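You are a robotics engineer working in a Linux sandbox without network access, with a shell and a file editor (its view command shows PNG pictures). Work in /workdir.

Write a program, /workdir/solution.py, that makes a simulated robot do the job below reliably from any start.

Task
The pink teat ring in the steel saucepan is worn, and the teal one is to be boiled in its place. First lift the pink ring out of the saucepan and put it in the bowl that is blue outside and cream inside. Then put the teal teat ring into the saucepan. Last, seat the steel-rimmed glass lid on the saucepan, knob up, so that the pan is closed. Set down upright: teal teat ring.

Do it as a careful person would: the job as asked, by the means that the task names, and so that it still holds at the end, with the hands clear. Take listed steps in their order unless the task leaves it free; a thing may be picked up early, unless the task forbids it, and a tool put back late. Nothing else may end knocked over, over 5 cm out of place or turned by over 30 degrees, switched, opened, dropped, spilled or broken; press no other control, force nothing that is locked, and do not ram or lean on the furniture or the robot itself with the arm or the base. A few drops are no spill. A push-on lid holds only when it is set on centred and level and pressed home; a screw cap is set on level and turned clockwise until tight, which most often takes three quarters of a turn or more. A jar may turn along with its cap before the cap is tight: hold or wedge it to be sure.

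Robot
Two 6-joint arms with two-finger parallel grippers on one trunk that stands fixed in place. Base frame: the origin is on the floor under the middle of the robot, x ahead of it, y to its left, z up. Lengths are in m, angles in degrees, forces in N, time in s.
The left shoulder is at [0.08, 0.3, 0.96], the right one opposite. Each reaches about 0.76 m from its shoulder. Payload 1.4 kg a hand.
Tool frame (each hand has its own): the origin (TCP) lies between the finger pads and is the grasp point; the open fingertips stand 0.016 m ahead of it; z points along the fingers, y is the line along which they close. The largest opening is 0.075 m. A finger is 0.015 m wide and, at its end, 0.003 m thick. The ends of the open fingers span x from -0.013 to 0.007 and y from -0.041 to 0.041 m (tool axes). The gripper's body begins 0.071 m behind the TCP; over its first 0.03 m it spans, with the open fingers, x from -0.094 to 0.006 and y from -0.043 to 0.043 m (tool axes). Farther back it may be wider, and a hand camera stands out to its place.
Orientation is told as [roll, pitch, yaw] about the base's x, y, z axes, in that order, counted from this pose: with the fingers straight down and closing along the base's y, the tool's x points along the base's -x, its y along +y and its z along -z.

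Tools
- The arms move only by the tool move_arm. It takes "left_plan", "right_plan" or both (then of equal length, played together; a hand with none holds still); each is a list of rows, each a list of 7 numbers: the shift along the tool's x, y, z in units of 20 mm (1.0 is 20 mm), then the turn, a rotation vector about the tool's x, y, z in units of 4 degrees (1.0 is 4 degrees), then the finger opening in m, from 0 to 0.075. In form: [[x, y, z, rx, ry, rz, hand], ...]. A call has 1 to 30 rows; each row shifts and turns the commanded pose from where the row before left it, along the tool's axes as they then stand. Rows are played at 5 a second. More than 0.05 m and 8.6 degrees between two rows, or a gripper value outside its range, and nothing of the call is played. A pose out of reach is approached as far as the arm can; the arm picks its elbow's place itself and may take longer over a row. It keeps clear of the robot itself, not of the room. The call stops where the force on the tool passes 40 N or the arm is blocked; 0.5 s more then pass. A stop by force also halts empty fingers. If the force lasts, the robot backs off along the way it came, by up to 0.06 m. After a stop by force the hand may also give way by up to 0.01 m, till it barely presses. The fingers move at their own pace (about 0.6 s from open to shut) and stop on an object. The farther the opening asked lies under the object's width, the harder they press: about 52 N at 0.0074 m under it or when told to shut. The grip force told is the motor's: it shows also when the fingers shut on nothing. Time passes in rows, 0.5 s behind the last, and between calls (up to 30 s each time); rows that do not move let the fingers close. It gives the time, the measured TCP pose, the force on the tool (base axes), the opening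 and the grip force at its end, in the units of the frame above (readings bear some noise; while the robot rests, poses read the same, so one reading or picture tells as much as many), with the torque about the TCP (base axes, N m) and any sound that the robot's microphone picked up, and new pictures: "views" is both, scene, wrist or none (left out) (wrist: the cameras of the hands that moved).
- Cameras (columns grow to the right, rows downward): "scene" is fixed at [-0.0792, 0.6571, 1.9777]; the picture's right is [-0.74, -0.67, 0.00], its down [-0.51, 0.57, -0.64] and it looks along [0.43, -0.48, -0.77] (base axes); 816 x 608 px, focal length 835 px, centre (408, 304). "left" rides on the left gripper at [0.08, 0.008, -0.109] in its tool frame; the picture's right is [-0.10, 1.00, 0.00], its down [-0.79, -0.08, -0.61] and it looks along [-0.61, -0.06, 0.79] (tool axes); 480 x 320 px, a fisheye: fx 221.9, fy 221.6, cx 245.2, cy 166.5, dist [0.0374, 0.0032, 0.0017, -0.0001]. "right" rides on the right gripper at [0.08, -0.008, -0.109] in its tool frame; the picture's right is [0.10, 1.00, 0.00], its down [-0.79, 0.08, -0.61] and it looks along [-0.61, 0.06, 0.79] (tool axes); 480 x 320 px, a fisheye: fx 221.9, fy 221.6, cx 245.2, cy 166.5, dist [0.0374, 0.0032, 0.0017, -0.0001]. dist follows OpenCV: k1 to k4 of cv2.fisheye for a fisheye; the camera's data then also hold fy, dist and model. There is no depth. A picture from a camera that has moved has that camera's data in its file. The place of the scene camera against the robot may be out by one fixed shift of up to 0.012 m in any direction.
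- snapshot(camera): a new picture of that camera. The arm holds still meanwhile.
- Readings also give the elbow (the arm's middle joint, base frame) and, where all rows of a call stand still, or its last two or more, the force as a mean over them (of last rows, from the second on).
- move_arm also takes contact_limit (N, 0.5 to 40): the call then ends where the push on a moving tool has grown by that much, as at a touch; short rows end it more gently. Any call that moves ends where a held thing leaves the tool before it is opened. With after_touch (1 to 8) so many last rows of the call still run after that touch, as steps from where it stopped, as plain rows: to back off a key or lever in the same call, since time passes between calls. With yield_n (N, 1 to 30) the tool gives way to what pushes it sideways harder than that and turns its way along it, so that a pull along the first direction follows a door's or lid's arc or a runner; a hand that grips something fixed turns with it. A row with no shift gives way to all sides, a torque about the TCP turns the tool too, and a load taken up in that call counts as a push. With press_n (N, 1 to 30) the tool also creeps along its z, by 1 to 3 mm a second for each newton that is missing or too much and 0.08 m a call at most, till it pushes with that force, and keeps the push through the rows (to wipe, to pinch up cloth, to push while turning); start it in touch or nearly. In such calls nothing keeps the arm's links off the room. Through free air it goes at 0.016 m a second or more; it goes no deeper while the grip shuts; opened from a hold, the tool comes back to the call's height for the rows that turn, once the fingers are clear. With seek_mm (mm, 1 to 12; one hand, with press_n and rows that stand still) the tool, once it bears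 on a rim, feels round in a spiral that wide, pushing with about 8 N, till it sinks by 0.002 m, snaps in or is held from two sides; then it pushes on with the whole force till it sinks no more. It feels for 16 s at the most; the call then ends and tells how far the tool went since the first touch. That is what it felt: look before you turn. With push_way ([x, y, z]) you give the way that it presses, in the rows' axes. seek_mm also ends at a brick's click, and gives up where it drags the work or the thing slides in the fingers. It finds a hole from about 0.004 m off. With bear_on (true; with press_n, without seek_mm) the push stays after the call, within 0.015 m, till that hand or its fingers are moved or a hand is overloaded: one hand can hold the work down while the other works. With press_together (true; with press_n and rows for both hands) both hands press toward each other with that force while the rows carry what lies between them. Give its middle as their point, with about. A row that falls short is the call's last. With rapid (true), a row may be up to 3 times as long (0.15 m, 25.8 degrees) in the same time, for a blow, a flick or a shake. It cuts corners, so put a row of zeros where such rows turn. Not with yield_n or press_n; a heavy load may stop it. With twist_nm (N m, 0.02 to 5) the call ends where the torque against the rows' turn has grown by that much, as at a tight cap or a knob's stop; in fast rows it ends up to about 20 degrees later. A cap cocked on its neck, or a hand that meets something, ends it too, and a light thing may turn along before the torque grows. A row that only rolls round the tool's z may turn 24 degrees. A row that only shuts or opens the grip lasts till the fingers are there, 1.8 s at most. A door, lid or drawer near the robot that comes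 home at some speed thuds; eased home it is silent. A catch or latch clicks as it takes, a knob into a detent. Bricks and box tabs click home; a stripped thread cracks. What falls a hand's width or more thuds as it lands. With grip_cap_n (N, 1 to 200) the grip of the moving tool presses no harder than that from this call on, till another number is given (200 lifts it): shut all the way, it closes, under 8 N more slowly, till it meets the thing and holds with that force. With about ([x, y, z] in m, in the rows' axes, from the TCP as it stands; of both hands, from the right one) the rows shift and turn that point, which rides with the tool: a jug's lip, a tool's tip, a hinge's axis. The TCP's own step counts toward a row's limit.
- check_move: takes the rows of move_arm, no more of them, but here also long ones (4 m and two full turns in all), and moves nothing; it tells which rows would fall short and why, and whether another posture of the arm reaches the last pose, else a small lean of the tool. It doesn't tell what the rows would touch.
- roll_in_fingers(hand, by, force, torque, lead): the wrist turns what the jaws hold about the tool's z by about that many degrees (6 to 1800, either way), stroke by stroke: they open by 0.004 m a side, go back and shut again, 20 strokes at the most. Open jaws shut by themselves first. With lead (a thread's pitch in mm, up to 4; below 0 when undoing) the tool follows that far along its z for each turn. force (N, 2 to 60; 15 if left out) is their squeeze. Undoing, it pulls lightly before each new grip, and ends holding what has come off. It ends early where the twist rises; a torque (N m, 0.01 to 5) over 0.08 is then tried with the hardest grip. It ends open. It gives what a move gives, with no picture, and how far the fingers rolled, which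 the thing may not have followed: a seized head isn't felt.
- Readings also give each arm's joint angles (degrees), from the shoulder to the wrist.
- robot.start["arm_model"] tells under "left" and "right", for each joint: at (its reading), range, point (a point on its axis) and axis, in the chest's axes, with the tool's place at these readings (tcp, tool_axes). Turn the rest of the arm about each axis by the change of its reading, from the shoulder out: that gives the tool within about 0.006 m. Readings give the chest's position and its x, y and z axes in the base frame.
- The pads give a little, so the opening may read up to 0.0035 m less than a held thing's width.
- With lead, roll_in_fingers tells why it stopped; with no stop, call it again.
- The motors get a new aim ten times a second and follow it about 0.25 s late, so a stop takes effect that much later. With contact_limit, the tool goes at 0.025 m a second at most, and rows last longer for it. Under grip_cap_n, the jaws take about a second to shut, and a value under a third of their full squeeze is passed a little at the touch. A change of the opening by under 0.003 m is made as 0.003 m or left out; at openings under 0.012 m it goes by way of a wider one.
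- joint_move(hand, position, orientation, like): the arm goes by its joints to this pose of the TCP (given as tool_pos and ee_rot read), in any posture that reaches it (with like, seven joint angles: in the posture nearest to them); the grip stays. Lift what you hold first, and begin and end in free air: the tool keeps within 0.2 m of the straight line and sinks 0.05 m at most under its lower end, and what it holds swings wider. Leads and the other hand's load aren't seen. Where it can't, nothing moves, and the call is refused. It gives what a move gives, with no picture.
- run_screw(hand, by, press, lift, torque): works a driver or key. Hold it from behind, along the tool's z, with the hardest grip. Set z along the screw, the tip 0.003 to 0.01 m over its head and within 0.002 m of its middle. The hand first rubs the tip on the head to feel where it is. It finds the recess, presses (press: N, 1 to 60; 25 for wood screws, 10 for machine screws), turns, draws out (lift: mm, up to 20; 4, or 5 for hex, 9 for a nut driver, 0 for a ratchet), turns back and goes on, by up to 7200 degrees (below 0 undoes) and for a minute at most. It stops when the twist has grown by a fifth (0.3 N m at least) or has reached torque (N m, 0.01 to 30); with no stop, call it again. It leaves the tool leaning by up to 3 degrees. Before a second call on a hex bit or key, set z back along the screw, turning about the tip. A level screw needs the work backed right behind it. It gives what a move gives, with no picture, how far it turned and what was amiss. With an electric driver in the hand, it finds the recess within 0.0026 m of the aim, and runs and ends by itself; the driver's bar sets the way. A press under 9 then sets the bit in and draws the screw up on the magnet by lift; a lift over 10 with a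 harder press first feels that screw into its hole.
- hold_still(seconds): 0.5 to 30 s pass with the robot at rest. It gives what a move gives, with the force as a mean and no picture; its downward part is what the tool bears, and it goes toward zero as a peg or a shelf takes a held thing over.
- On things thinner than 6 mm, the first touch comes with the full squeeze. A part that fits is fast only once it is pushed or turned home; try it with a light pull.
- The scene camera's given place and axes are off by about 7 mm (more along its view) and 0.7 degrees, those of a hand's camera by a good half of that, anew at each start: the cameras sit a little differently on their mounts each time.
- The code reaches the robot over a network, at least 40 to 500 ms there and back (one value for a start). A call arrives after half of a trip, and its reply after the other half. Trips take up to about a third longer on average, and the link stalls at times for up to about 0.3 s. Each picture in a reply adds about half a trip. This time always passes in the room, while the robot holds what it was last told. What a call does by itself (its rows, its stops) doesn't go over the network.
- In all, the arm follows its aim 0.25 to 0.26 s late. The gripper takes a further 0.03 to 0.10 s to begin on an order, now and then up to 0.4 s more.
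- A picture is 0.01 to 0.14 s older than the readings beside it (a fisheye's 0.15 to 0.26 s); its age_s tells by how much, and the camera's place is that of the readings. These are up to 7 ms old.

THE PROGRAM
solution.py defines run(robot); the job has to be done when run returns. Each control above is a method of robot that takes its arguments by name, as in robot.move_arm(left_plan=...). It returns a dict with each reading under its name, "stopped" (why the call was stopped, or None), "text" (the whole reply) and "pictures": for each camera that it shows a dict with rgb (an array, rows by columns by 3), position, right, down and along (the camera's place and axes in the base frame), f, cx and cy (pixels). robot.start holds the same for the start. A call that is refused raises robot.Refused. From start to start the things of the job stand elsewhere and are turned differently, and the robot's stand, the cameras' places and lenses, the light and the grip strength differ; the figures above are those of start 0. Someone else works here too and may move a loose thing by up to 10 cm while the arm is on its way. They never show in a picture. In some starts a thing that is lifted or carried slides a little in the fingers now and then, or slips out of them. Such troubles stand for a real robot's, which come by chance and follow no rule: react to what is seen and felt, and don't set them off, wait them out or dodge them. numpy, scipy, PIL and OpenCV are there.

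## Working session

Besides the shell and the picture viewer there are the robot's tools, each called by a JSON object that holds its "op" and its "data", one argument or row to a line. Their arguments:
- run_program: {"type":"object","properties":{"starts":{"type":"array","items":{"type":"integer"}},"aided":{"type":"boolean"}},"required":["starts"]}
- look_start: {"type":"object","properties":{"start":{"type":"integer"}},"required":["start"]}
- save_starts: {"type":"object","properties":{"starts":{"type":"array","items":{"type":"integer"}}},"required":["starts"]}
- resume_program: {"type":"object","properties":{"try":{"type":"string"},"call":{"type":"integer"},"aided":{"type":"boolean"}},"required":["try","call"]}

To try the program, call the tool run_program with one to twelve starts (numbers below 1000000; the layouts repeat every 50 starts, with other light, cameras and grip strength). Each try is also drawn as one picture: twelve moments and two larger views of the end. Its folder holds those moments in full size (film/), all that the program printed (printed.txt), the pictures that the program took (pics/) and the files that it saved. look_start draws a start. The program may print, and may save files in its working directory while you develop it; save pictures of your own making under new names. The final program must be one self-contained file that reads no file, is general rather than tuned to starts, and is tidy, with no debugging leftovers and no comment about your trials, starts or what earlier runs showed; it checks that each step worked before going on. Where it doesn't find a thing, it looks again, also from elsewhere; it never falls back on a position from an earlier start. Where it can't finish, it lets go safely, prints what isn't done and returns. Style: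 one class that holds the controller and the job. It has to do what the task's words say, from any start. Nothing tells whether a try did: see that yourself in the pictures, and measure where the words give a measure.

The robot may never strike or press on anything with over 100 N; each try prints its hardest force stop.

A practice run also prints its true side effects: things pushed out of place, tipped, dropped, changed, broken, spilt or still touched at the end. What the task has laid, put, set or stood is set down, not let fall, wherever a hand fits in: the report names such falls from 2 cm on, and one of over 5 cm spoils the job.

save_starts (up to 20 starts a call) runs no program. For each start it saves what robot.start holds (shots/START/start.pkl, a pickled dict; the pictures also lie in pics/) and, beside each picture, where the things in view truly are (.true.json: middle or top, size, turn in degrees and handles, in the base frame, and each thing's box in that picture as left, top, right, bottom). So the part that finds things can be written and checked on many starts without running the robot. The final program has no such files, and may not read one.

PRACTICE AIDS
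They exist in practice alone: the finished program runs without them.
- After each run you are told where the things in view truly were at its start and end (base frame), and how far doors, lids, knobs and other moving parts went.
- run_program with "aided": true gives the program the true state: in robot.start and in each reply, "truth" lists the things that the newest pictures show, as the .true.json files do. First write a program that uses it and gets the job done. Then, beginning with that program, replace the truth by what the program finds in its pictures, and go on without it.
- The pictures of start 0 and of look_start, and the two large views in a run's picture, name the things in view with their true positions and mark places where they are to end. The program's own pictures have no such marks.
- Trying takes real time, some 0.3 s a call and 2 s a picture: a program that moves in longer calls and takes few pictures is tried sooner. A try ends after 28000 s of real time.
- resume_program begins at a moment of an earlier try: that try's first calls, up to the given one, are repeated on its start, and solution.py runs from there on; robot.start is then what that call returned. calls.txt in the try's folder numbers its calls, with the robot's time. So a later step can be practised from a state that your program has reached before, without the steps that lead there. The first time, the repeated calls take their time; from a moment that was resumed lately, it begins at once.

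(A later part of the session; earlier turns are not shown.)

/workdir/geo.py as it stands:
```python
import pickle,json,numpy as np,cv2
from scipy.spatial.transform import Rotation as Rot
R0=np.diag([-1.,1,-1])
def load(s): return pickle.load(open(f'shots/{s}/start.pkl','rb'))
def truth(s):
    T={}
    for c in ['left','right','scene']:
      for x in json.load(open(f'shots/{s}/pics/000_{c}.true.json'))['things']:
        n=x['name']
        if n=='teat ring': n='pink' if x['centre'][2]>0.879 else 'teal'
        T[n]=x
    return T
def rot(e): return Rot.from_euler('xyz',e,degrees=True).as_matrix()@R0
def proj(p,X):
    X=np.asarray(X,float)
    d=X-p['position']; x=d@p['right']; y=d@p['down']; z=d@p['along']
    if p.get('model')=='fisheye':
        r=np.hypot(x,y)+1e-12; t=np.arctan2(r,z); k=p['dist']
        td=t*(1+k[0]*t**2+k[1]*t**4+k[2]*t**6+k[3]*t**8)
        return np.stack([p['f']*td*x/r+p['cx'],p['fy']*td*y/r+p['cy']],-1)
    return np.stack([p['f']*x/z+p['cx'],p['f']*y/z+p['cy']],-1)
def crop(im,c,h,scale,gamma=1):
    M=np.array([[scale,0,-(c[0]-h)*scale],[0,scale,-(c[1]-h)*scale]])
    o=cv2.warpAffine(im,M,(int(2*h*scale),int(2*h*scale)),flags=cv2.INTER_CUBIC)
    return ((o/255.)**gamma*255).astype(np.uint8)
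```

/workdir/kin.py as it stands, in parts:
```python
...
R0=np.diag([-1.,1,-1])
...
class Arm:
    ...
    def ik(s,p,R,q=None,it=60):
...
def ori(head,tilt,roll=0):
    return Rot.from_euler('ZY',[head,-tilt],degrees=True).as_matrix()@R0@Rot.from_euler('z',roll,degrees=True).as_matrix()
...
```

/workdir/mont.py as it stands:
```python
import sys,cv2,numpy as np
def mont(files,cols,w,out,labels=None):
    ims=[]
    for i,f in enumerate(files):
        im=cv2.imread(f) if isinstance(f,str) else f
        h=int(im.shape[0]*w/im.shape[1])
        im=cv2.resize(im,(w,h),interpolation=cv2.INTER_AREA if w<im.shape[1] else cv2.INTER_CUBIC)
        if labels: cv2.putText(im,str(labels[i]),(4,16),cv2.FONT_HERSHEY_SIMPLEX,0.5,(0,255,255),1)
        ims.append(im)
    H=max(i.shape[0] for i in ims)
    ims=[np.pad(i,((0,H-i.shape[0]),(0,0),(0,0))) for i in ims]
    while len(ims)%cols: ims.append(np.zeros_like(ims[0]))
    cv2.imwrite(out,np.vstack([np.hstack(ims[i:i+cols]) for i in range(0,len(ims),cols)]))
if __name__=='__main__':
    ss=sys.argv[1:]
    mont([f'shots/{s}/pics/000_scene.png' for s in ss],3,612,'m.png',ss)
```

View /workdir/m1.png

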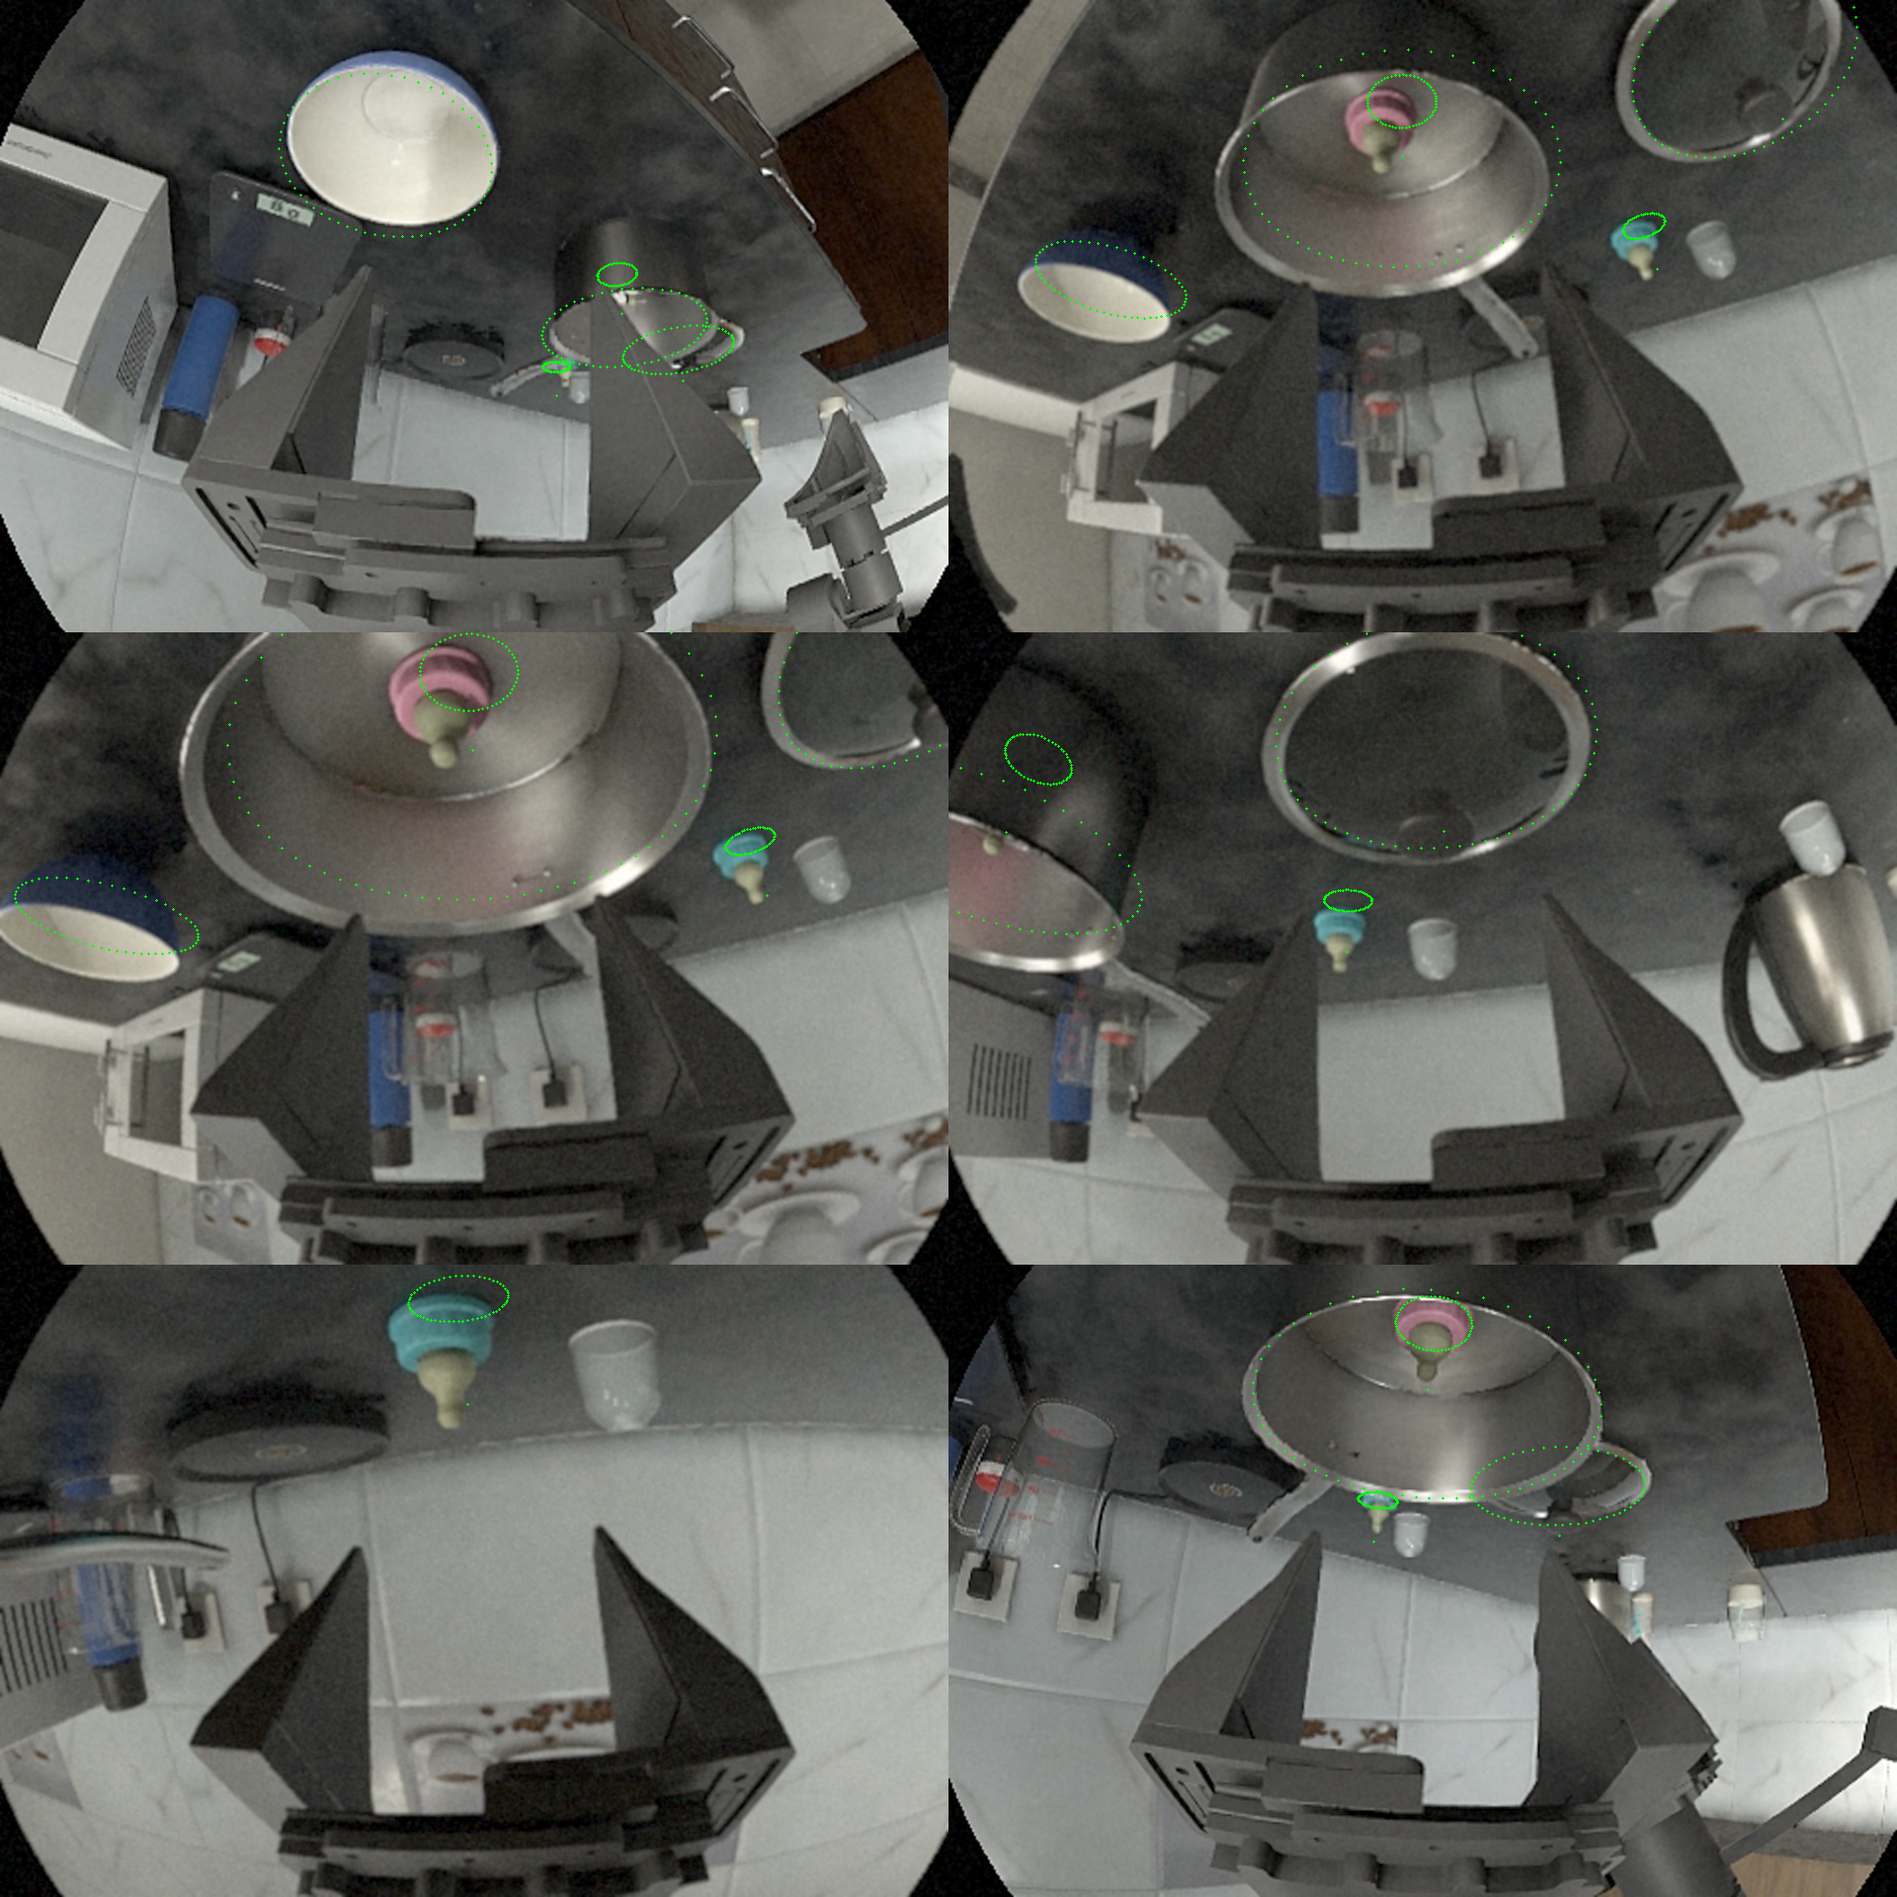

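```bash
cd /workdir; cat > rig.py <<'E'
import pickle
import numpy as np
from kin import *
def rot(e): return Rot.from_euler('xyz',e,degrees=True).as_matrix()@R0
AX={'left':np.array([.06,.3]),'right':np.array([.06,-.3])}
def head(h,p): d=np.array(p[:2])-AX[h]; return np.degrees(np.arctan2(d[1],d[0]))
class Rig:
    def __init__(s,robot):
        s.robot=robot; s.last=robot.start; s.log=[]; s.T={}
        s.cmd={h:(np.array(s.last[h+'_tool_pos']),rot(s.last[h+'_ee_rot'])) for h in ['left','right']}
        s.gap={'left':.075,'right':.075}
        s.arm={h:Arm(robot.start,h) for h in ['left','right']} if 'arm_model' in robot.start else None
        s.note(robot.start)
    def note(s,r,tag=''):
        for x in r.get('truth',[]) or []:
            n=x['name']
            if n=='teat ring':
                if 'pink' in s.T and 'teal' in s.T: n=min(['pink','teal'],key=lambda k:np.linalg.norm(np.array(s.T[k]['centre'])-x['centre']))
                else: n='pink' if x['centre'][2]>0.879 else 'teal'
            s.T[n]=x
        s.log.append(dict(r,cmd=dict(s.cmd),read={k:v for k,v in s.last.items() if k not in('pictures','truth')},T=dict(s.T),tag=tag))
    def pos(s,n): return np.array(s.T[n]['centre'])
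    def pose(s,h): return np.array(s.last[h+'_tool_pos']),rot(s.last[h+'_ee_rot'])
    def mintilt(s,h,p,t0=0):
        for t in range(t0,90,2):
            if s.arm[h].ik(np.array(p),ori(head(h,p),t))[1]<1e-3: return t
        return 90
    def go(s,h,p=None,R=None,gap=None,views='none',step=0.03,hold=0,**k):
        p0,Rc=s.cmd[h]
        p=p0 if p is None else np.array(p,float); R=Rc if R is None else R
        gap=s.gap[h]=s.gap[h] if gap is None else gap
        w=Rot.from_matrix(Rc.T@R).as_rotvec()
        n=int(max(1,np.ceil(np.linalg.norm(p-p0)/step),np.ceil(np.degrees(np.linalg.norm(w))/6)))
        rows=[]
        for i in range(n):
            Ri=Rc@Rot.from_rotvec(w*i/n).as_matrix()
            rows.append([*(Ri.T@(p-p0)/n/0.02),*(np.degrees(w)/n/4),gap])
        rows+=[[0]*6+[gap]]*hold
        rows=[[float(v) for v in r] for r in rows]
        s.last=last=s.robot.move_arm(**{h+'_plan':rows},views=views,**k)
        s.cmd[h]=(p,R)
        m,Rm=s.pose(h)
        print(h,'t',last['time'],'n',n,'cmd',np.round(p,3),'err',np.round((m-p)*1000,1),'rot',np.round(Rot.from_matrix(Rm@R.T).as_rotvec(degrees=True),1),'F',last[h+'_force'],'gap',last[h+'_finger_gap'],last[h+'_grip_force'],last['stopped'])
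        s.note(last)
        return last
    def snap(s,c,tag=''):
        r=s.robot.snapshot(camera=c); s.note(r,tag); return r
    def save(s): pickle.dump(s.log,open('log.pkl','wb'))
E
cat > solution.py <<'E'
import sys; sys.path.insert(0,'/workdir')
from rig import *
def run(robot):
    g=Rig(robot)
    for h in ['left','right']:
        g.go(h,g.cmd[h][0]+[0,0,0.12])
    g.snap('scene')
    pan=g.pos('pink').copy(); lid=g.pos('saucepan lid'); teal=g.pos('teal'); bowl=g.pos('cereal bowl')
    def view(h,o,back,z,tilt,dh=0,tag=''):
        hd=head(h,o)+dh; d=np.array([np.cos(np.radians(hd)),np.sin(np.radians(hd)),0])
        p=np.r_[o[:2],z]-back*d
        t=max(tilt,g.mintilt(h,p,tilt)+2)
        g.go(h,p,ori(hd,t)); g.snap(h,tag)
    view('left',pan,0.06,1.08,20,tag='pan')
    view('left',pan,0.02,1.03,20,tag='pan')
    view('left',pan,0.0,0.98,30,tag='pan')
    view('left',pan,0.0,1.05,30,tag='pan')
    view('left',lid,0.0,1.03,10,tag='lid')
    view('left',lid,0.03,0.97,10,tag='lid')
    view('left',lid,0.0,0.94,25,tag='lid')
    view('left',lid,0.03,0.94,45,tag='lid')
    view('left',lid,0.03,1.0,45,tag='lid')
    view('left',teal,0.06,1.0,40,tag='teal')
    view('left',teal,0.02,0.96,40,tag='teal')
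    view('left',teal,0.0,0.935,40,tag='teal')
    view('left',teal,0.0,1.0,40,tag='teal')
    g.go('left',[0.40,0.2,1.08],ori(-10,20))
    view('right',bowl,0.03,1.03,10,tag='bowl')
    view('right',bowl,0.0,0.98,25,tag='bowl')
    view('right',bowl,0.0,1.05,25,tag='bowl')
    view('right',pan,0.10,1.05,30,tag='pan')
    view('right',pan,0.02,1.03,30,tag='pan')
    view('right',pan,0.0,0.99,30,tag='pan')
    g.go('right',[0.42,-0.15,1.1],ori(20,30))
    g.go('left',[0.45,0.05,1.08],ori(0,45))
    g.go('right',[0.40,-0.13,1.1],ori(90,40)); g.snap('right','hand')
    g.go('left',gap=0.02); g.snap('right','hand'); g.snap('left','hand')
    g.go('left',gap=0.0); g.snap('left','hand')
    g.save()
E
```

```text
(no output)
```

{"op": "run_program", "data": {
  "starts": [1,4,15,49],
  "aided": true
}}

```text
start 1: the program ran to its end; ended at 44 s after 51 calls; force stops 0; side effects: none; picture: runs/005_start1/film.png
truly, at the start (base frame, m): teat ring middle [0.5, -0.02, 0.881], turned -90.0 degrees; cereal bowl middle [0.448, -0.312, 0.884], turned 78.0 degrees; teat ring middle [0.676, 0.262, 0.876], turned -87.0 degrees; saucepan middle [0.583, -0.02, 0.899], turned 0.0 degrees; saucepan lid middle [0.483, 0.284, 0.879], turned -41.0 degrees; top drawer middle [0.549, 0.147, 0.706], slid to 0.0 (shut 0.0, open 0.38); teat cover middle [0.637, 0.533, 0.875], turned -90.0 degrees; kitchen scale tare button middle [0.632, -0.429, 0.869], slid to -0.0 (shut 0.0, open 0.002); kitchen scale middle [0.715, -0.37, 0.859], turned -87.0 degrees; spare teat cover middle [0.8, 0.2, 0.875], turned -90.0 degrees; pan cupboard left door middle [0.369, -0.336, 0.454], turned to 0.0 degrees (shut 0.0, open 100.0)
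truly, at the end (base frame, m): teat ring middle [0.5, -0.02, 0.881], turned -90.0 degrees; cereal bowl middle [0.506, -0.239, 0.884], turned 76.0 degrees; teat ring middle [0.676, 0.262, 0.876], turned -87.0 degrees; saucepan middle [0.583, -0.02, 0.899], turned 0.0 degrees; saucepan lid middle [0.483, 0.284, 0.879], turned -41.0 degrees; spare teat cover middle [0.8, 0.2, 0.875], turned -90.0 degrees; kitchen scale tare button middle [0.632, -0.429, 0.869], slid to -0.0 (shut 0.0, open 0.002)
truly, parts that move: top drawer slides from 0 (shut) to 380 (open) mm: 0 at the start, 0 to 0 on the way, 0 at the end; kitchen scale tare button slides from 0 (shut) to 2 (open) mm: -0 at the start, -0 to -0 on the way, -0 at the end; pan cupboard left door turns from 0 (shut) to 100 (open) degrees: 0 at the start, 0 to 0 on the way, 0 at the end; kettle switch turns from 0 (shut) to 14 (open) degrees: 0 at the start, 0 to 0 on the way, 0 at the end; kettle lid turns from 0 (shut) to 85 (open) degrees: -0 at the start, -0 to -0 on the way, -0 at the end; microwave door turns from 0 (shut) to 100 (open) degrees: 0 at the start, 0 to 0 on the way, 0 at the end
 3.8] rot [-0.3 -0.9 -0.1] F [-2.3, -0.6, -0.8] gap 0.0749 0.0 None
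left t 13.5 n 3 cmd [0.453 0.285 0.97 ] err [ 0.6 -1.2 -2.5] rot [0.  0.5 0.1] F [8.6, -0.2, 2.7] gap 0.0749 0.1 None
left t 14.7 n 3 cmd [0.483 0.284 0.94 ] err [ 0.3 -1.5 -2.7] rot [0.1 0.6 0. ] F [7.6, -0.9, 2.1] gap 0.0749 0.1 None
left t 16.3 n 4 cmd [0.453 0.285 0.94 ] err [ 0.7 -1.4 -2.9] rot [ 0.   0.6 -0. ] F [6.6, -0.2, 0.3] gap 0.0749 0.1 None
left t 17.6 n 3 cmd [0.453 0.285 1.   ] err [-0.9 -0.5 -6.8] rot [-0.   0.6 -0. ] F [-1.0, 0.4, -5.0] gap 0.0749 0.0 None
left t 19.4 n 6 cmd [0.616 0.266 1.   ] err [-1.2  1.3  4.3] rot [ 0.  -1.   0.3] F [-10.9, 1.0, -4.1] gap 0.0749 0.0 None
left t 20.5 n 2 cmd [0.656 0.263 0.96 ] err [0.6 1.3 4.3] rot [ 0.  -1.   0.3] F [-10.9, 1.4, -2.9] gap 0.0749 0.0 None
left t 21.6 n 2 cmd [0.676 0.262 0.935] err [0.5 2.  4.8] rot [ 0.  -1.   0.4] F [-15.5, 0.6, -3.6] gap 0.0749 0.0 None
left t 22.9 n 3 cmd [0.676 0.262 1.   ] err [ -1.1   0.9 -11.9] rot [0.1 1.  0.1] F [1.6, 0.6, -0.8] gap 0.0749 0.1 None
left t 25.5 n 10 cmd [0.4  0.2  1.08] err [ 1.5 -0.8 -0.6] rot [-0.2  0.  -0.1] F [5.2, -0.6, 3.4] gap 0.0749 0.0 None
right t 26.9 n 4 cmd [ 0.418 -0.311  1.03 ] err [-1.4  1.7  1.6] rot [-0.2 -0.2  0.3] F [-4.9, 0.2, -4.2] gap 0.0749 0.0 None
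right t 28.2 n 3 cmd [ 0.448 -0.312  0.98 ] err [ 0.2  1.8 -1.3] rot [-0.1  0.7  0.2] F [7.1, -0.5, 3.0] gap 0.0749 0.1 None
right t 29.5 n 3 cmd [ 0.448 -0.312  1.05 ] err [-0.7  0.8  0.8] rot [-0.  -0.4  0.2] F [-4.5, 1.5, -4.9] gap 0.0749 0.1 None
right t 31.9 n 9 cmd [ 0.416 -0.074  1.05 ] err [-1.2 -0.1  1.6] rot [ 0.1  0.  -0.3] F [-5.7, -4.5, -5.6] gap 0.0749 0.1 None
right t 33.2 n 3 cmd [ 0.483 -0.031  1.03 ] err [ 0.1 -1.4  5.5] rot [ 0.5 -0.4 -0.4] F [-9.4, -6.9, -5.9] gap 0.0749 0.0 None
right t 34.3 n 2 cmd [ 0.5  -0.02  0.99] err [-0.4 -1.7  9. ] rot [ 0.4 -0.5 -0.3] F [-0.5, 0.6, 1.7] gap 0.0749 0.0 None
right t 36.3 n 7 cmd [ 0.42 -0.15  1.1 ] err [ 3.   1.3 -5.3] rot [-0.1  0.6  0.3] F [-0.8, 0.2, -2.4] gap 0.0749 0.1 None
left t 38.1 n 6 cmd [0.45 0.05 1.08] err [-4.5  2.6 -1.4] rot [ 0.4  0.7 -0.2] F [-3.6, 3.8, -2.6] gap 0.0749 0.0 None
right t 41.1 n 12 cmd [ 0.4  -0.13  1.1 ] err [5.2 0.5 1.4] rot [-0.2 -1.5 -4.4] F [0.7, 0.7, 1.1] gap 0.0749 0.0 None
left t 42.4 n 1 cmd [0.45 0.05 1.08] err [-2.9  0.7  0.3] rot [ 0.1  0.3 -0.2] F [-4.2, 4.9, -3.8] gap 0.0198 0.1 None
left t 43.5 n 1 cmd [0.45 0.05 1.08] err [-2.6  0.5  0.6] rot [-0.1  0.2 -0. ] F [-1.1, 1.1, -1.4] gap 0.0 38.5 None

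start 4: the program ran to its end; ended at 49 s after 51 calls; force stops 0; side effects: none; picture: runs/005_start4/film.png
truly, at the start (base frame, m): teat ring middle [0.5, 0.03, 0.881], turned -90.0 degrees; cereal bowl middle [0.457, -0.201, 0.884], turned -62.0 degrees; teat ring middle [0.699, 0.263, 0.876], turned -115.0 degrees; saucepan middle [0.583, 0.03, 0.899], turned 0.0 degrees; saucepan lid middle [0.47, 0.368, 0.879], turned -48.0 degrees; top drawer middle [0.549, 0.197, 0.706], slid to 0.0 (shut 0.0, open 0.38); kitchen scale tare button middle [0.632, -0.379, 0.869], slid to -0.0 (shut 0.0, open 0.002); kitchen scale middle [0.715, -0.32, 0.859], turned -87.0 degrees; pan cupboard left door middle [0.369, -0.286, 0.454], turned to 0.0 degrees (shut 0.0, open 100.0); teat cover middle [0.637, 0.583, 0.875], turned -90.0 degrees
truly, at the end (base frame, m): teat ring middle [0.5, 0.03, 0.881], turned -90.0 degrees; cereal bowl middle [0.457, -0.201, 0.884], turned -62.0 degrees; teat ring middle [0.699, 0.263, 0.876], turned -115.0 degrees; saucepan middle [0.583, 0.03, 0.899], turned 0.0 degrees; saucepan lid middle [0.47, 0.368, 0.879], turned -48.0 degrees; top drawer middle [0.549, 0.197, 0.706], slid to 0.0 (shut 0.0, open 0.38); kitchen scale tare button middle [0.632, -0.379, 0.869], slid to -0.0 (shut 0.0, open 0.002); kitchen scale middle [0.715, -0.32, 0.859], turned -87.0 degrees
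truly, parts that move: top drawer slides from 0 (shut) to 380 (open) mm: 0 at the start, 0 to 0 on the way, 0 at the end; kitchen scale tare button slides from 0 (shut) to 2 (open) mm: -0 at the start, -0 to -0 on the way, -0 at the end; pan cupboard left door turns from 0 (shut) to 100 (open) degrees: 0 at the start, 0 to 0 on the way, 0 at the end; kettle lid turns from 0 (shut) to 85 (open) degrees: -0 at the start, -0 to -0 on the way, -0 at the end; kettle switch turns from 0 (shut) to 14 (open) degrees: 0 at the start, 0 to 0 on the way, 0 at the end
 err [ 0.9 -0.3  2.8] rot [-0.1 -0.1  0.4] F [-8.3, -1.8, -6.3] gap 0.075 0.1 None
left t 14.9 n 3 cmd [0.44  0.363 0.97 ] err [ 0.4  0.2 -1.7] rot [-0.2  0.4  0.2] F [6.1, 0.8, 2.0] gap 0.075 0.2 None
left t 16.3 n 3 cmd [0.47  0.368 0.94 ] err [-0.6  0.  -3.6] rot [-0.3  0.9  0.1] F [1.4, -0.2, 0.2] gap 0.075 0.0 None
left t 18.0 n 4 cmd [0.44  0.363 0.94 ] err [ 0.4  0.2 -1.5] rot [-0.3  0.4 -0.1] F [5.9, 0.8, 0.7] gap 0.075 0.1 None
left t 19.4 n 3 cmd [0.44  0.363 1.   ] err [-2.2 -1.3 -6.6] rot [-0.3  0.5 -0.2] F [-1.6, -0.9, -4.9] gap 0.075 0.0 None
left t 21.8 n 8 cmd [0.639 0.266 1.   ] err [-0.5  4.6  6.5] rot [ 0.2 -0.8  0.8] F [-13.4, 0.9, -4.7] gap 0.075 0.0 None
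left t 23.1 n 2 cmd [0.679 0.264 0.96 ] err [-0.6  3.5  4.8] rot [ 0.2 -0.1  0.4] F [-13.3, 0.9, -4.3] gap 0.075 0.1 None
left t 24.4 n 2 cmd [0.699 0.263 0.935] err [-0.8  2.8  2.5] rot [ 0.2 -0.   0.5] F [0.3, 0.1, 1.2] gap 0.075 0.0 None
left t 25.9 n 3 cmd [0.699 0.263 1.   ] err [ -0.1   2.6 -12.6] rot [0.2 1.2 0.3] F [-4.9, 1.4, -2.4] gap 0.075 0.0 None
left t 28.9 n 11 cmd [0.4  0.2  1.08] err [ 2.4 -1.2 -3.1] rot [-0.1  0.  -0.2] F [5.0, -1.0, 2.7] gap 0.075 0.1 None
right t 30.7 n 6 cmd [ 0.428 -0.208  1.03 ] err [-2.   0.6 -0.1] rot [ 0.3  0.1 -0.2] F [-7.2, -2.5, -5.2] gap 0.075 0.1 None
right t 32.4 n 3 cmd [ 0.457 -0.201  0.98 ] err [ 0.6  0.1 -3. ] rot [-0.2  0.6  0.1] F [8.3, 0.7, 2.9] gap 0.075 0.1 None
right t 33.8 n 3 cmd [ 0.457 -0.201  1.05 ] err [-0.6 -0.6  2.7] rot [ 0.1 -0.6  0.1] F [-5.5, -2.1, -3.4] gap 0.075 0.0 None
right t 35.8 n 6 cmd [ 0.42 -0.03  1.05] err [-2.6 -3.3  0.1] rot [ 0.1  0.3 -0.1] F [-4.4, -4.6, -3.3] gap 0.075 0.1 None
right t 37.2 n 3 cmd [0.484 0.018 1.03 ] err [-0.4  0.1  5.4] rot [ 0.3 -0.4 -0.2] F [-5.2, -5.4, -4.0] gap 0.075 0.0 None
right t 38.5 n 2 cmd [0.5  0.03 0.99] err [-0.7  0.4  8.1] rot [ 0.5 -0.6 -0.1] F [-0.4, -0.3, 2.1] gap 0.075 0.1 None
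right t 41.0 n 8 cmd [ 0.42 -0.15  1.1 ] err [ 2.3  1.6 -4.7] rot [-0.4  0.8  0.1] F [7.3, 2.7, 4.1] gap 0.075 0.0 None
left t 43.0 n 6 cmd [0.45 0.05 1.08] err [-1.8  1.8  0.7] rot [ 0.1  0.5 -0.3] F [-1.5, 1.8, -0.3] gap 0.075 0.0 None
right t 46.1 n 12 cmd [ 0.4  -0.13  1.1 ] err [-0.1 -0.7  0.6] rot [-0.9 -0.1 -4.6] F [2.6, 1.9, 1.9] gap 0.075 0.0 None
left t 47.5 n 1 cmd [0.45 0.05 1.08] err [-0.2  1.7  1.4] rot [ 0.1  0.3 -0. ] F [-1.3, 2.4, -2.6] gap 0.0198 0.1 None
left t 48.9 n 1 cmd [0.45 0.05 1.08] err [-0.1  1.8  1.4] rot [ 0.1  0.3 -0. ] F [-2.5, 2.1, -2.2] gap 0.0 40.6 None

start 15: the program ran to its end; ended at 49 s after 51 calls; force stops 0; side effects: none; picture: runs/005_start15/film.png
truly, at the start (base frame, m): teat ring middle [0.5, -0.02, 0.881], turned -90.0 degrees; cereal bowl middle [0.459, -0.295, 0.884], turned -97.0 degrees; teat ring middle [0.576, 0.129, 0.876], turned -101.0 degrees; saucepan middle [0.583, -0.02, 0.899], turned 0.0 degrees; saucepan lid middle [0.434, 0.3, 0.879], turned 128.0 degrees; top drawer middle [0.549, 0.147, 0.706], slid to 0.0 (shut 0.0, open 0.38); kitchen scale tare button middle [0.632, -0.429, 0.869], slid to -0.0 (shut 0.0, open 0.002); teat cover middle [0.637, 0.533, 0.875], turned -90.0 degrees; kitchen scale middle [0.715, -0.37, 0.859], turned -87.0 degrees; pan cupboard left door middle [0.369, -0.336, 0.454], turned to 0.0 degrees (shut 0.0, open 100.0)
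truly, at the end (base frame, m): teat ring middle [0.5, -0.02, 0.881], turned -90.0 degrees; cereal bowl middle [0.459, -0.295, 0.884], turned -97.0 degrees; teat ring middle [0.576, 0.129, 0.876], turned -101.0 degrees; saucepan middle [0.583, -0.02, 0.899], turned 0.0 degrees; saucepan lid middle [0.434, 0.3, 0.879], turned 128.0 degrees; spare teat cover middle [0.8, 0.2, 0.875], turned -90.0 degrees; kitchen scale tare button middle [0.632, -0.429, 0.869], slid to -0.0 (shut 0.0, open 0.002)
truly, parts that move: top drawer slides from 0 (shut) to 380 (open) mm: 0 at the start, 0 to 0 on the way, 0 at the end; kitchen scale tare button slides from 0 (shut) to 2 (open) mm: -0 at the start, -0 to -0 on the way, -0 at the end; pan cupboard left door turns from 0 (shut) to 100 (open) degrees: 0 at the start, 0 to 0 on the way, 0 at the end; kettle switch turns from 0 (shut) to 14 (open) degrees: 0 at the start, 0 to 0 on the way, 0 at the end; microwave door turns from 0 (shut) to 100 (open) degrees: 0 at the start, 0 to 0 on the way, 0 at the end
t [-0.2 -0.3  0.1] F [1.1, -1.1, 0.7] gap 0.0751 0.1 None
left t 15.3 n 3 cmd [0.404 0.3   0.97 ] err [ 4.1  0.8 -1.6] rot [-0.2  0.2  0.1] F [7.2, 0.1, 2.9] gap 0.0751 0.1 None
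left t 16.7 n 3 cmd [0.434 0.3   0.94 ] err [ 0.4 -0.1 -0.7] rot [-0.2  0.7 -0.1] F [3.5, 0.5, 1.8] gap 0.0751 0.0 None
left t 18.4 n 4 cmd [0.404 0.3   0.94 ] err [ 2.4 -0.3  0.3] rot [-0.3  0.4 -0.2] F [3.9, 0.2, 1.3] gap 0.0751 0.0 None
left t 19.8 n 3 cmd [0.404 0.3   1.   ] err [-0.9 -1.7 -5.7] rot [-0.2  0.8 -0.3] F [0.0, 0.3, -2.0] gap 0.0751 0.1 None
left t 22.1 n 7 cmd [0.519 0.148 1.   ] err [-0.6  1.3 -0.7] rot [-0.3 -0.3  0.6] F [-5.6, 3.2, -2.1] gap 0.0751 0.0 None
left t 23.4 n 2 cmd [0.557 0.135 0.96 ] err [-6.4  1.5 -1.4] rot [-0.   0.4  0.4] F [-6.6, 2.9, -2.4] gap 0.0751 0.0 None
left t 24.6 n 2 cmd [0.576 0.129 0.935] err [-5.2  0.5  0.7] rot [-0.   0.3  0.4] F [-4.2, 1.6, 0.6] gap 0.0751 0.1 None
left t 26.1 n 3 cmd [0.576 0.129 1.   ] err [-1.2 -0.3  0.9] rot [-0.1 -0.2  0.3] F [-0.1, 1.0, -1.1] gap 0.0751 0.0 None
left t 28.4 n 7 cmd [0.4  0.2  1.08] err [ 1.4 -1.8 -3.5] rot [-0.1  0.7 -0.5] F [-5.9, 0.0, -6.7] gap 0.0751 0.0 None
right t 30.0 n 5 cmd [ 0.429 -0.295  1.03 ] err [-0.7 -0.7  1.3] rot [ 0.  -0.4 -0.1] F [-8.4, 0.9, -4.7] gap 0.0751 0.0 None
right t 31.6 n 3 cmd [ 0.459 -0.295  0.98 ] err [ 1.  -0.7 -2.1] rot [-0.   0.6 -0. ] F [5.9, 0.7, 2.3] gap 0.0751 0.1 None
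right t 33.2 n 3 cmd [ 0.459 -0.295  1.05 ] err [-1.   0.2  1. ] rot [ 0.  -0.5  0.1] F [-8.2, -0.1, -5.7] gap 0.0751 0.0 None
right t 35.7 n 8 cmd [ 0.416 -0.074  1.05 ] err [-2.4 -2.5  0.3] rot [ 0.   0.3 -0.1] F [-2.9, -2.8, -4.2] gap 0.0751 0.1 None
right t 37.2 n 3 cmd [ 0.483 -0.031  1.03 ] err [0.3 0.7 0.1] rot [ 0.5 -0.5  0. ] F [-7.5, -6.1, -5.5] gap 0.0751 0.0 None
right t 38.4 n 2 cmd [ 0.5  -0.02  0.99] err [-0.9  0.5  6.3] rot [ 0.5 -0.5  0. ] F [-2.0, -1.5, -0.7] gap 0.0751 0.0 None
right t 40.8 n 7 cmd [ 0.42 -0.15  1.1 ] err [ 1.5  0.4 -5.5] rot [-0.1  0.4  0.6] F [-5.3, -2.0, -5.9] gap 0.0751 0.1 None
left t 42.6 n 6 cmd [0.45 0.05 1.08] err [-1.7  5.4 -1. ] rot [-0.1  0.7 -0.5] F [-4.8, 6.3, -5.7] gap 0.0751 0.0 None
right t 45.7 n 12 cmd [ 0.4  -0.13  1.1 ] err [ 0.  -1.4 -0.1] rot [-0.8  0.  -4.8] F [-4.7, -0.5, -3.9] gap 0.0751 0.0 None
left t 47.1 n 1 cmd [0.45 0.05 1.08] err [-0.8  4.9  0.3] rot [-0.1  0.3 -0.3] F [-2.4, 1.8, 0.0] gap 0.0205 0.0 None
left t 48.6 n 1 cmd [0.45 0.05 1.08] err [-0.5  5.   0.4] rot [-0.1  0.2 -0. ] F [-2.8, 2.3, -2.0] gap 0.0 37.5 None

start 49: the program ran to its end; ended at 58 s after 51 calls; force stops 0; side effects: none; picture: runs/005_start49/film.png
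truly, at the start (base frame, m): teat ring middle [0.5, 0.03, 0.881], turned -90.0 degrees; cereal bowl middle [0.446, -0.211, 0.884], turned 126.0 degrees; teat ring middle [0.645, 0.261, 0.876], turned -160.0 degrees; saucepan middle [0.583, 0.03, 0.899], turned 0.0 degrees; saucepan lid middle [0.465, 0.342, 0.879], turned 139.0 degrees; top drawer middle [0.549, 0.197, 0.706], slid to 0.0 (shut 0.0, open 0.38); kitchen scale tare button middle [0.632, -0.379, 0.869], slid to -0.0 (shut 0.0, open 0.002); kitchen scale middle [0.715, -0.32, 0.859], turned -87.0 degrees; pan cupboard left door middle [0.369, -0.286, 0.454], turned to 0.0 degrees (shut 0.0, open 100.0); teat cover middle [0.637, 0.583, 0.875], turned -90.0 degrees
truly, at the end (base frame, m): teat ring middle [0.5, 0.03, 0.881], turned -90.0 degrees; cereal bowl middle [0.446, -0.211, 0.884], turned 126.0 degrees; teat ring middle [0.645, 0.261, 0.876], turned -160.0 degrees; saucepan middle [0.583, 0.03, 0.899], turned 0.0 degrees; saucepan lid middle [0.465, 0.342, 0.879], turned 139.0 degrees; kitchen scale tare button middle [0.632, -0.379, 0.869], slid to -0.0 (shut 0.0, open 0.002); kitchen scale middle [0.715, -0.32, 0.859], turned -87.0 degrees
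truly, parts that move: top drawer slides from 0 (shut) to 380 (open) mm: 0 at the start, 0 to 0 on the way, 0 at the end; kitchen scale tare button slides from 0 (shut) to 2 (open) mm: -0 at the start, -0 to -0 on the way, -0 at the end; pan cupboard left door turns from 0 (shut) to 100 (open) degrees: 0 at the start, 0 to 0 on the way, 0 at the end; kettle lid turns from 0 (shut) to 85 (open) degrees: -0 at the start, -0 to -0 on the way, -0 at the end; kettle switch turns from 0 (shut) to 14 (open) degrees: 0 at the start, 0 to 0 on the way, 0 at the end
0.342 1.03 ] err [ 0.2 -2.6  2.2] rot [-0.2 -0.4  0. ] F [0.5, 0.1, 0.2] gap 0.075 0.1 None
left t 17.3 n 3 cmd [0.435 0.339 0.97 ] err [ 0.  -1.  -4.7] rot [-0.2  0.3  0.1] F [3.5, -0.5, 0.6] gap 0.075 0.0 None
left t 19.1 n 3 cmd [0.465 0.342 0.94 ] err [ 0.2 -1.7 -3.5] rot [-0.1  0.6 -0.1] F [7.9, 2.6, 2.6] gap 0.075 0.2 None
left t 21.2 n 4 cmd [0.435 0.339 0.94 ] err [ 1.8 -1.  -2.4] rot [-0.1  0.7 -0.1] F [5.3, 0.7, 1.6] gap 0.075 0.0 None
left t 23.1 n 3 cmd [0.435 0.339 1.   ] err [ 1.2 -0.7 -5.9] rot [-0.1  0.5 -0.1] F [-2.2, -0.7, -4.1] gap 0.075 0.2 None
left t 25.6 n 6 cmd [0.585 0.265 1.   ] err [1.2 2.8 1.8] rot [-0.1 -0.6  0.7] F [-9.2, 2.1, -4.8] gap 0.075 0.0 None
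left t 27.2 n 2 cmd [0.625 0.262 0.96 ] err [-2.6  1.1 -0.4] rot [-0.   0.4  0.5] F [-6.0, 1.0, 0.0] gap 0.075 0.1 None
left t 28.9 n 2 cmd [0.645 0.261 0.935] err [-2.1  2.   0.7] rot [-0.1  0.4  0.6] F [-9.7, 0.5, -1.6] gap 0.075 0.0 None
left t 30.8 n 3 cmd [0.645 0.261 1.   ] err [2.  0.7 3.9] rot [-0.1 -0.5  0.5] F [-13.4, 0.6, -4.8] gap 0.075 0.0 None
left t 33.8 n 9 cmd [0.4  0.2  1.08] err [ 4.8 -0.4 -3.6] rot [-0.1 -0.3  0.2] F [6.2, -1.2, 4.1] gap 0.075 0.1 None
right t 35.6 n 5 cmd [ 0.417 -0.218  1.03 ] err [-4.7 -2.7  0. ] rot [ 0.   0.4 -0.1] F [2.0, 1.5, 2.6] gap 0.075 0.1 None
right t 37.5 n 3 cmd [ 0.446 -0.211  0.98 ] err [ 2.2  0.2 -1.3] rot [-0.1  0.4  0. ] F [4.3, 1.0, 2.0] gap 0.075 0.1 None
right t 39.3 n 3 cmd [ 0.446 -0.211  1.05 ] err [-2.  -0.4  1.7] rot [ 0.  -0.5  0.1] F [-6.0, -1.8, -4.4] gap 0.075 0.1 None
right t 42.0 n 7 cmd [ 0.42 -0.03  1.05] err [-2.  -1.6 -2. ] rot [-0.2  0.4 -0. ] F [-6.5, -6.0, -5.7] gap 0.075 0.0 None
right t 43.8 n 3 cmd [0.484 0.018 1.03 ] err [-2.7 -1.1 -1. ] rot [-0.5  1.  -0.2] F [-9.6, -6.7, -6.8] gap 0.075 0.0 None
right t 45.5 n 2 cmd [0.5  0.03 0.99] err [0.  0.2 8.4] rot [ 0.4 -0.3 -0.2] F [-7.3, -4.7, -2.9] gap 0.075 0.0 None
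right t 48.3 n 8 cmd [ 0.42 -0.15  1.1 ] err [ 1.8  4.4 -6.2] rot [-0.4  0.7  0.4] F [-1.0, 0.1, -3.8] gap 0.075 0.0 None
left t 50.3 n 6 cmd [0.45 0.05 1.08] err [-3.   3.7 -1.6] rot [ 0.   0.4 -0.1] F [1.0, 0.5, 0.6] gap 0.075 0.1 None
right t 53.5 n 12 cmd [ 0.4  -0.13  1.1 ] err [-0.6 -0.9 -1.9] rot [-0.8 -0.3 -3.5] F [-2.0, -0.2, -0.8] gap 0.075 0.1 None
left t 55.4 n 1 cmd [0.45 0.05 1.08] err [-2.9  3.4 -1.4] rot [ 0.   0.4 -0.1] F [-3.5, 2.8, -2.1] gap 0.0199 0.0 None
left t 57.4 n 1 cmd [0.45 0.05 1.08] err [-2.7  3.6 -1.3] rot [ 0.   0.4 -0.1] F [-2.4, 2.6, -2.3] gap 0.0 43.8 None
```

```bash
cd /workdir; python3 -c "
from geo import *
from mont import mont
def g(im): return ((im[...,::-1]/255.)**0.7*255).astype(np.uint8)
log=pickle.load(open('runs/005_start15/log.pkl','rb'))
ims=[g(p['rgb']) for r in log[1:] for c,p in r.get('pictures',{}).items() if c!='scene']
mont(ims,4,480,'m1.png',range(len(ims)))
for s in [1,4,15,49]:
  log=pickle.load(open(f'runs/005_start{s}/log.pkl','rb'))
  print(s,[ (i,r['T']['cereal bowl']['centre']) for i,r in enumerate(log) if i==0 or r['T']['cereal bowl']['centre']!=log[i-1]['T']['cereal bowl']['centre']])
ims=[]
for s in [1,4,49]:
  log=pickle.load(open(f'runs/005_start{s}/log.pkl','rb'))
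  ims+=[g(p['rgb']) for r in log[1:] for c,p in r.get('pictures',{}).items() if r['tag']=='hand'][:2]
mont(ims,2,960,'m2.png',range(len(ims)))
"
```

```text
1 [(0, [0.448, -0.312, 0.884]), (33, [0.458, -0.3, 0.884]), (34, [0.468, -0.286, 0.884]), (35, [0.506, -0.239, 0.884])]
4 [(0, [0.457, -0.201, 0.884])]
15 [(0, [0.459, -0.295, 0.884])]
49 [(0, [0.446, -0.211, 0.884])]
```

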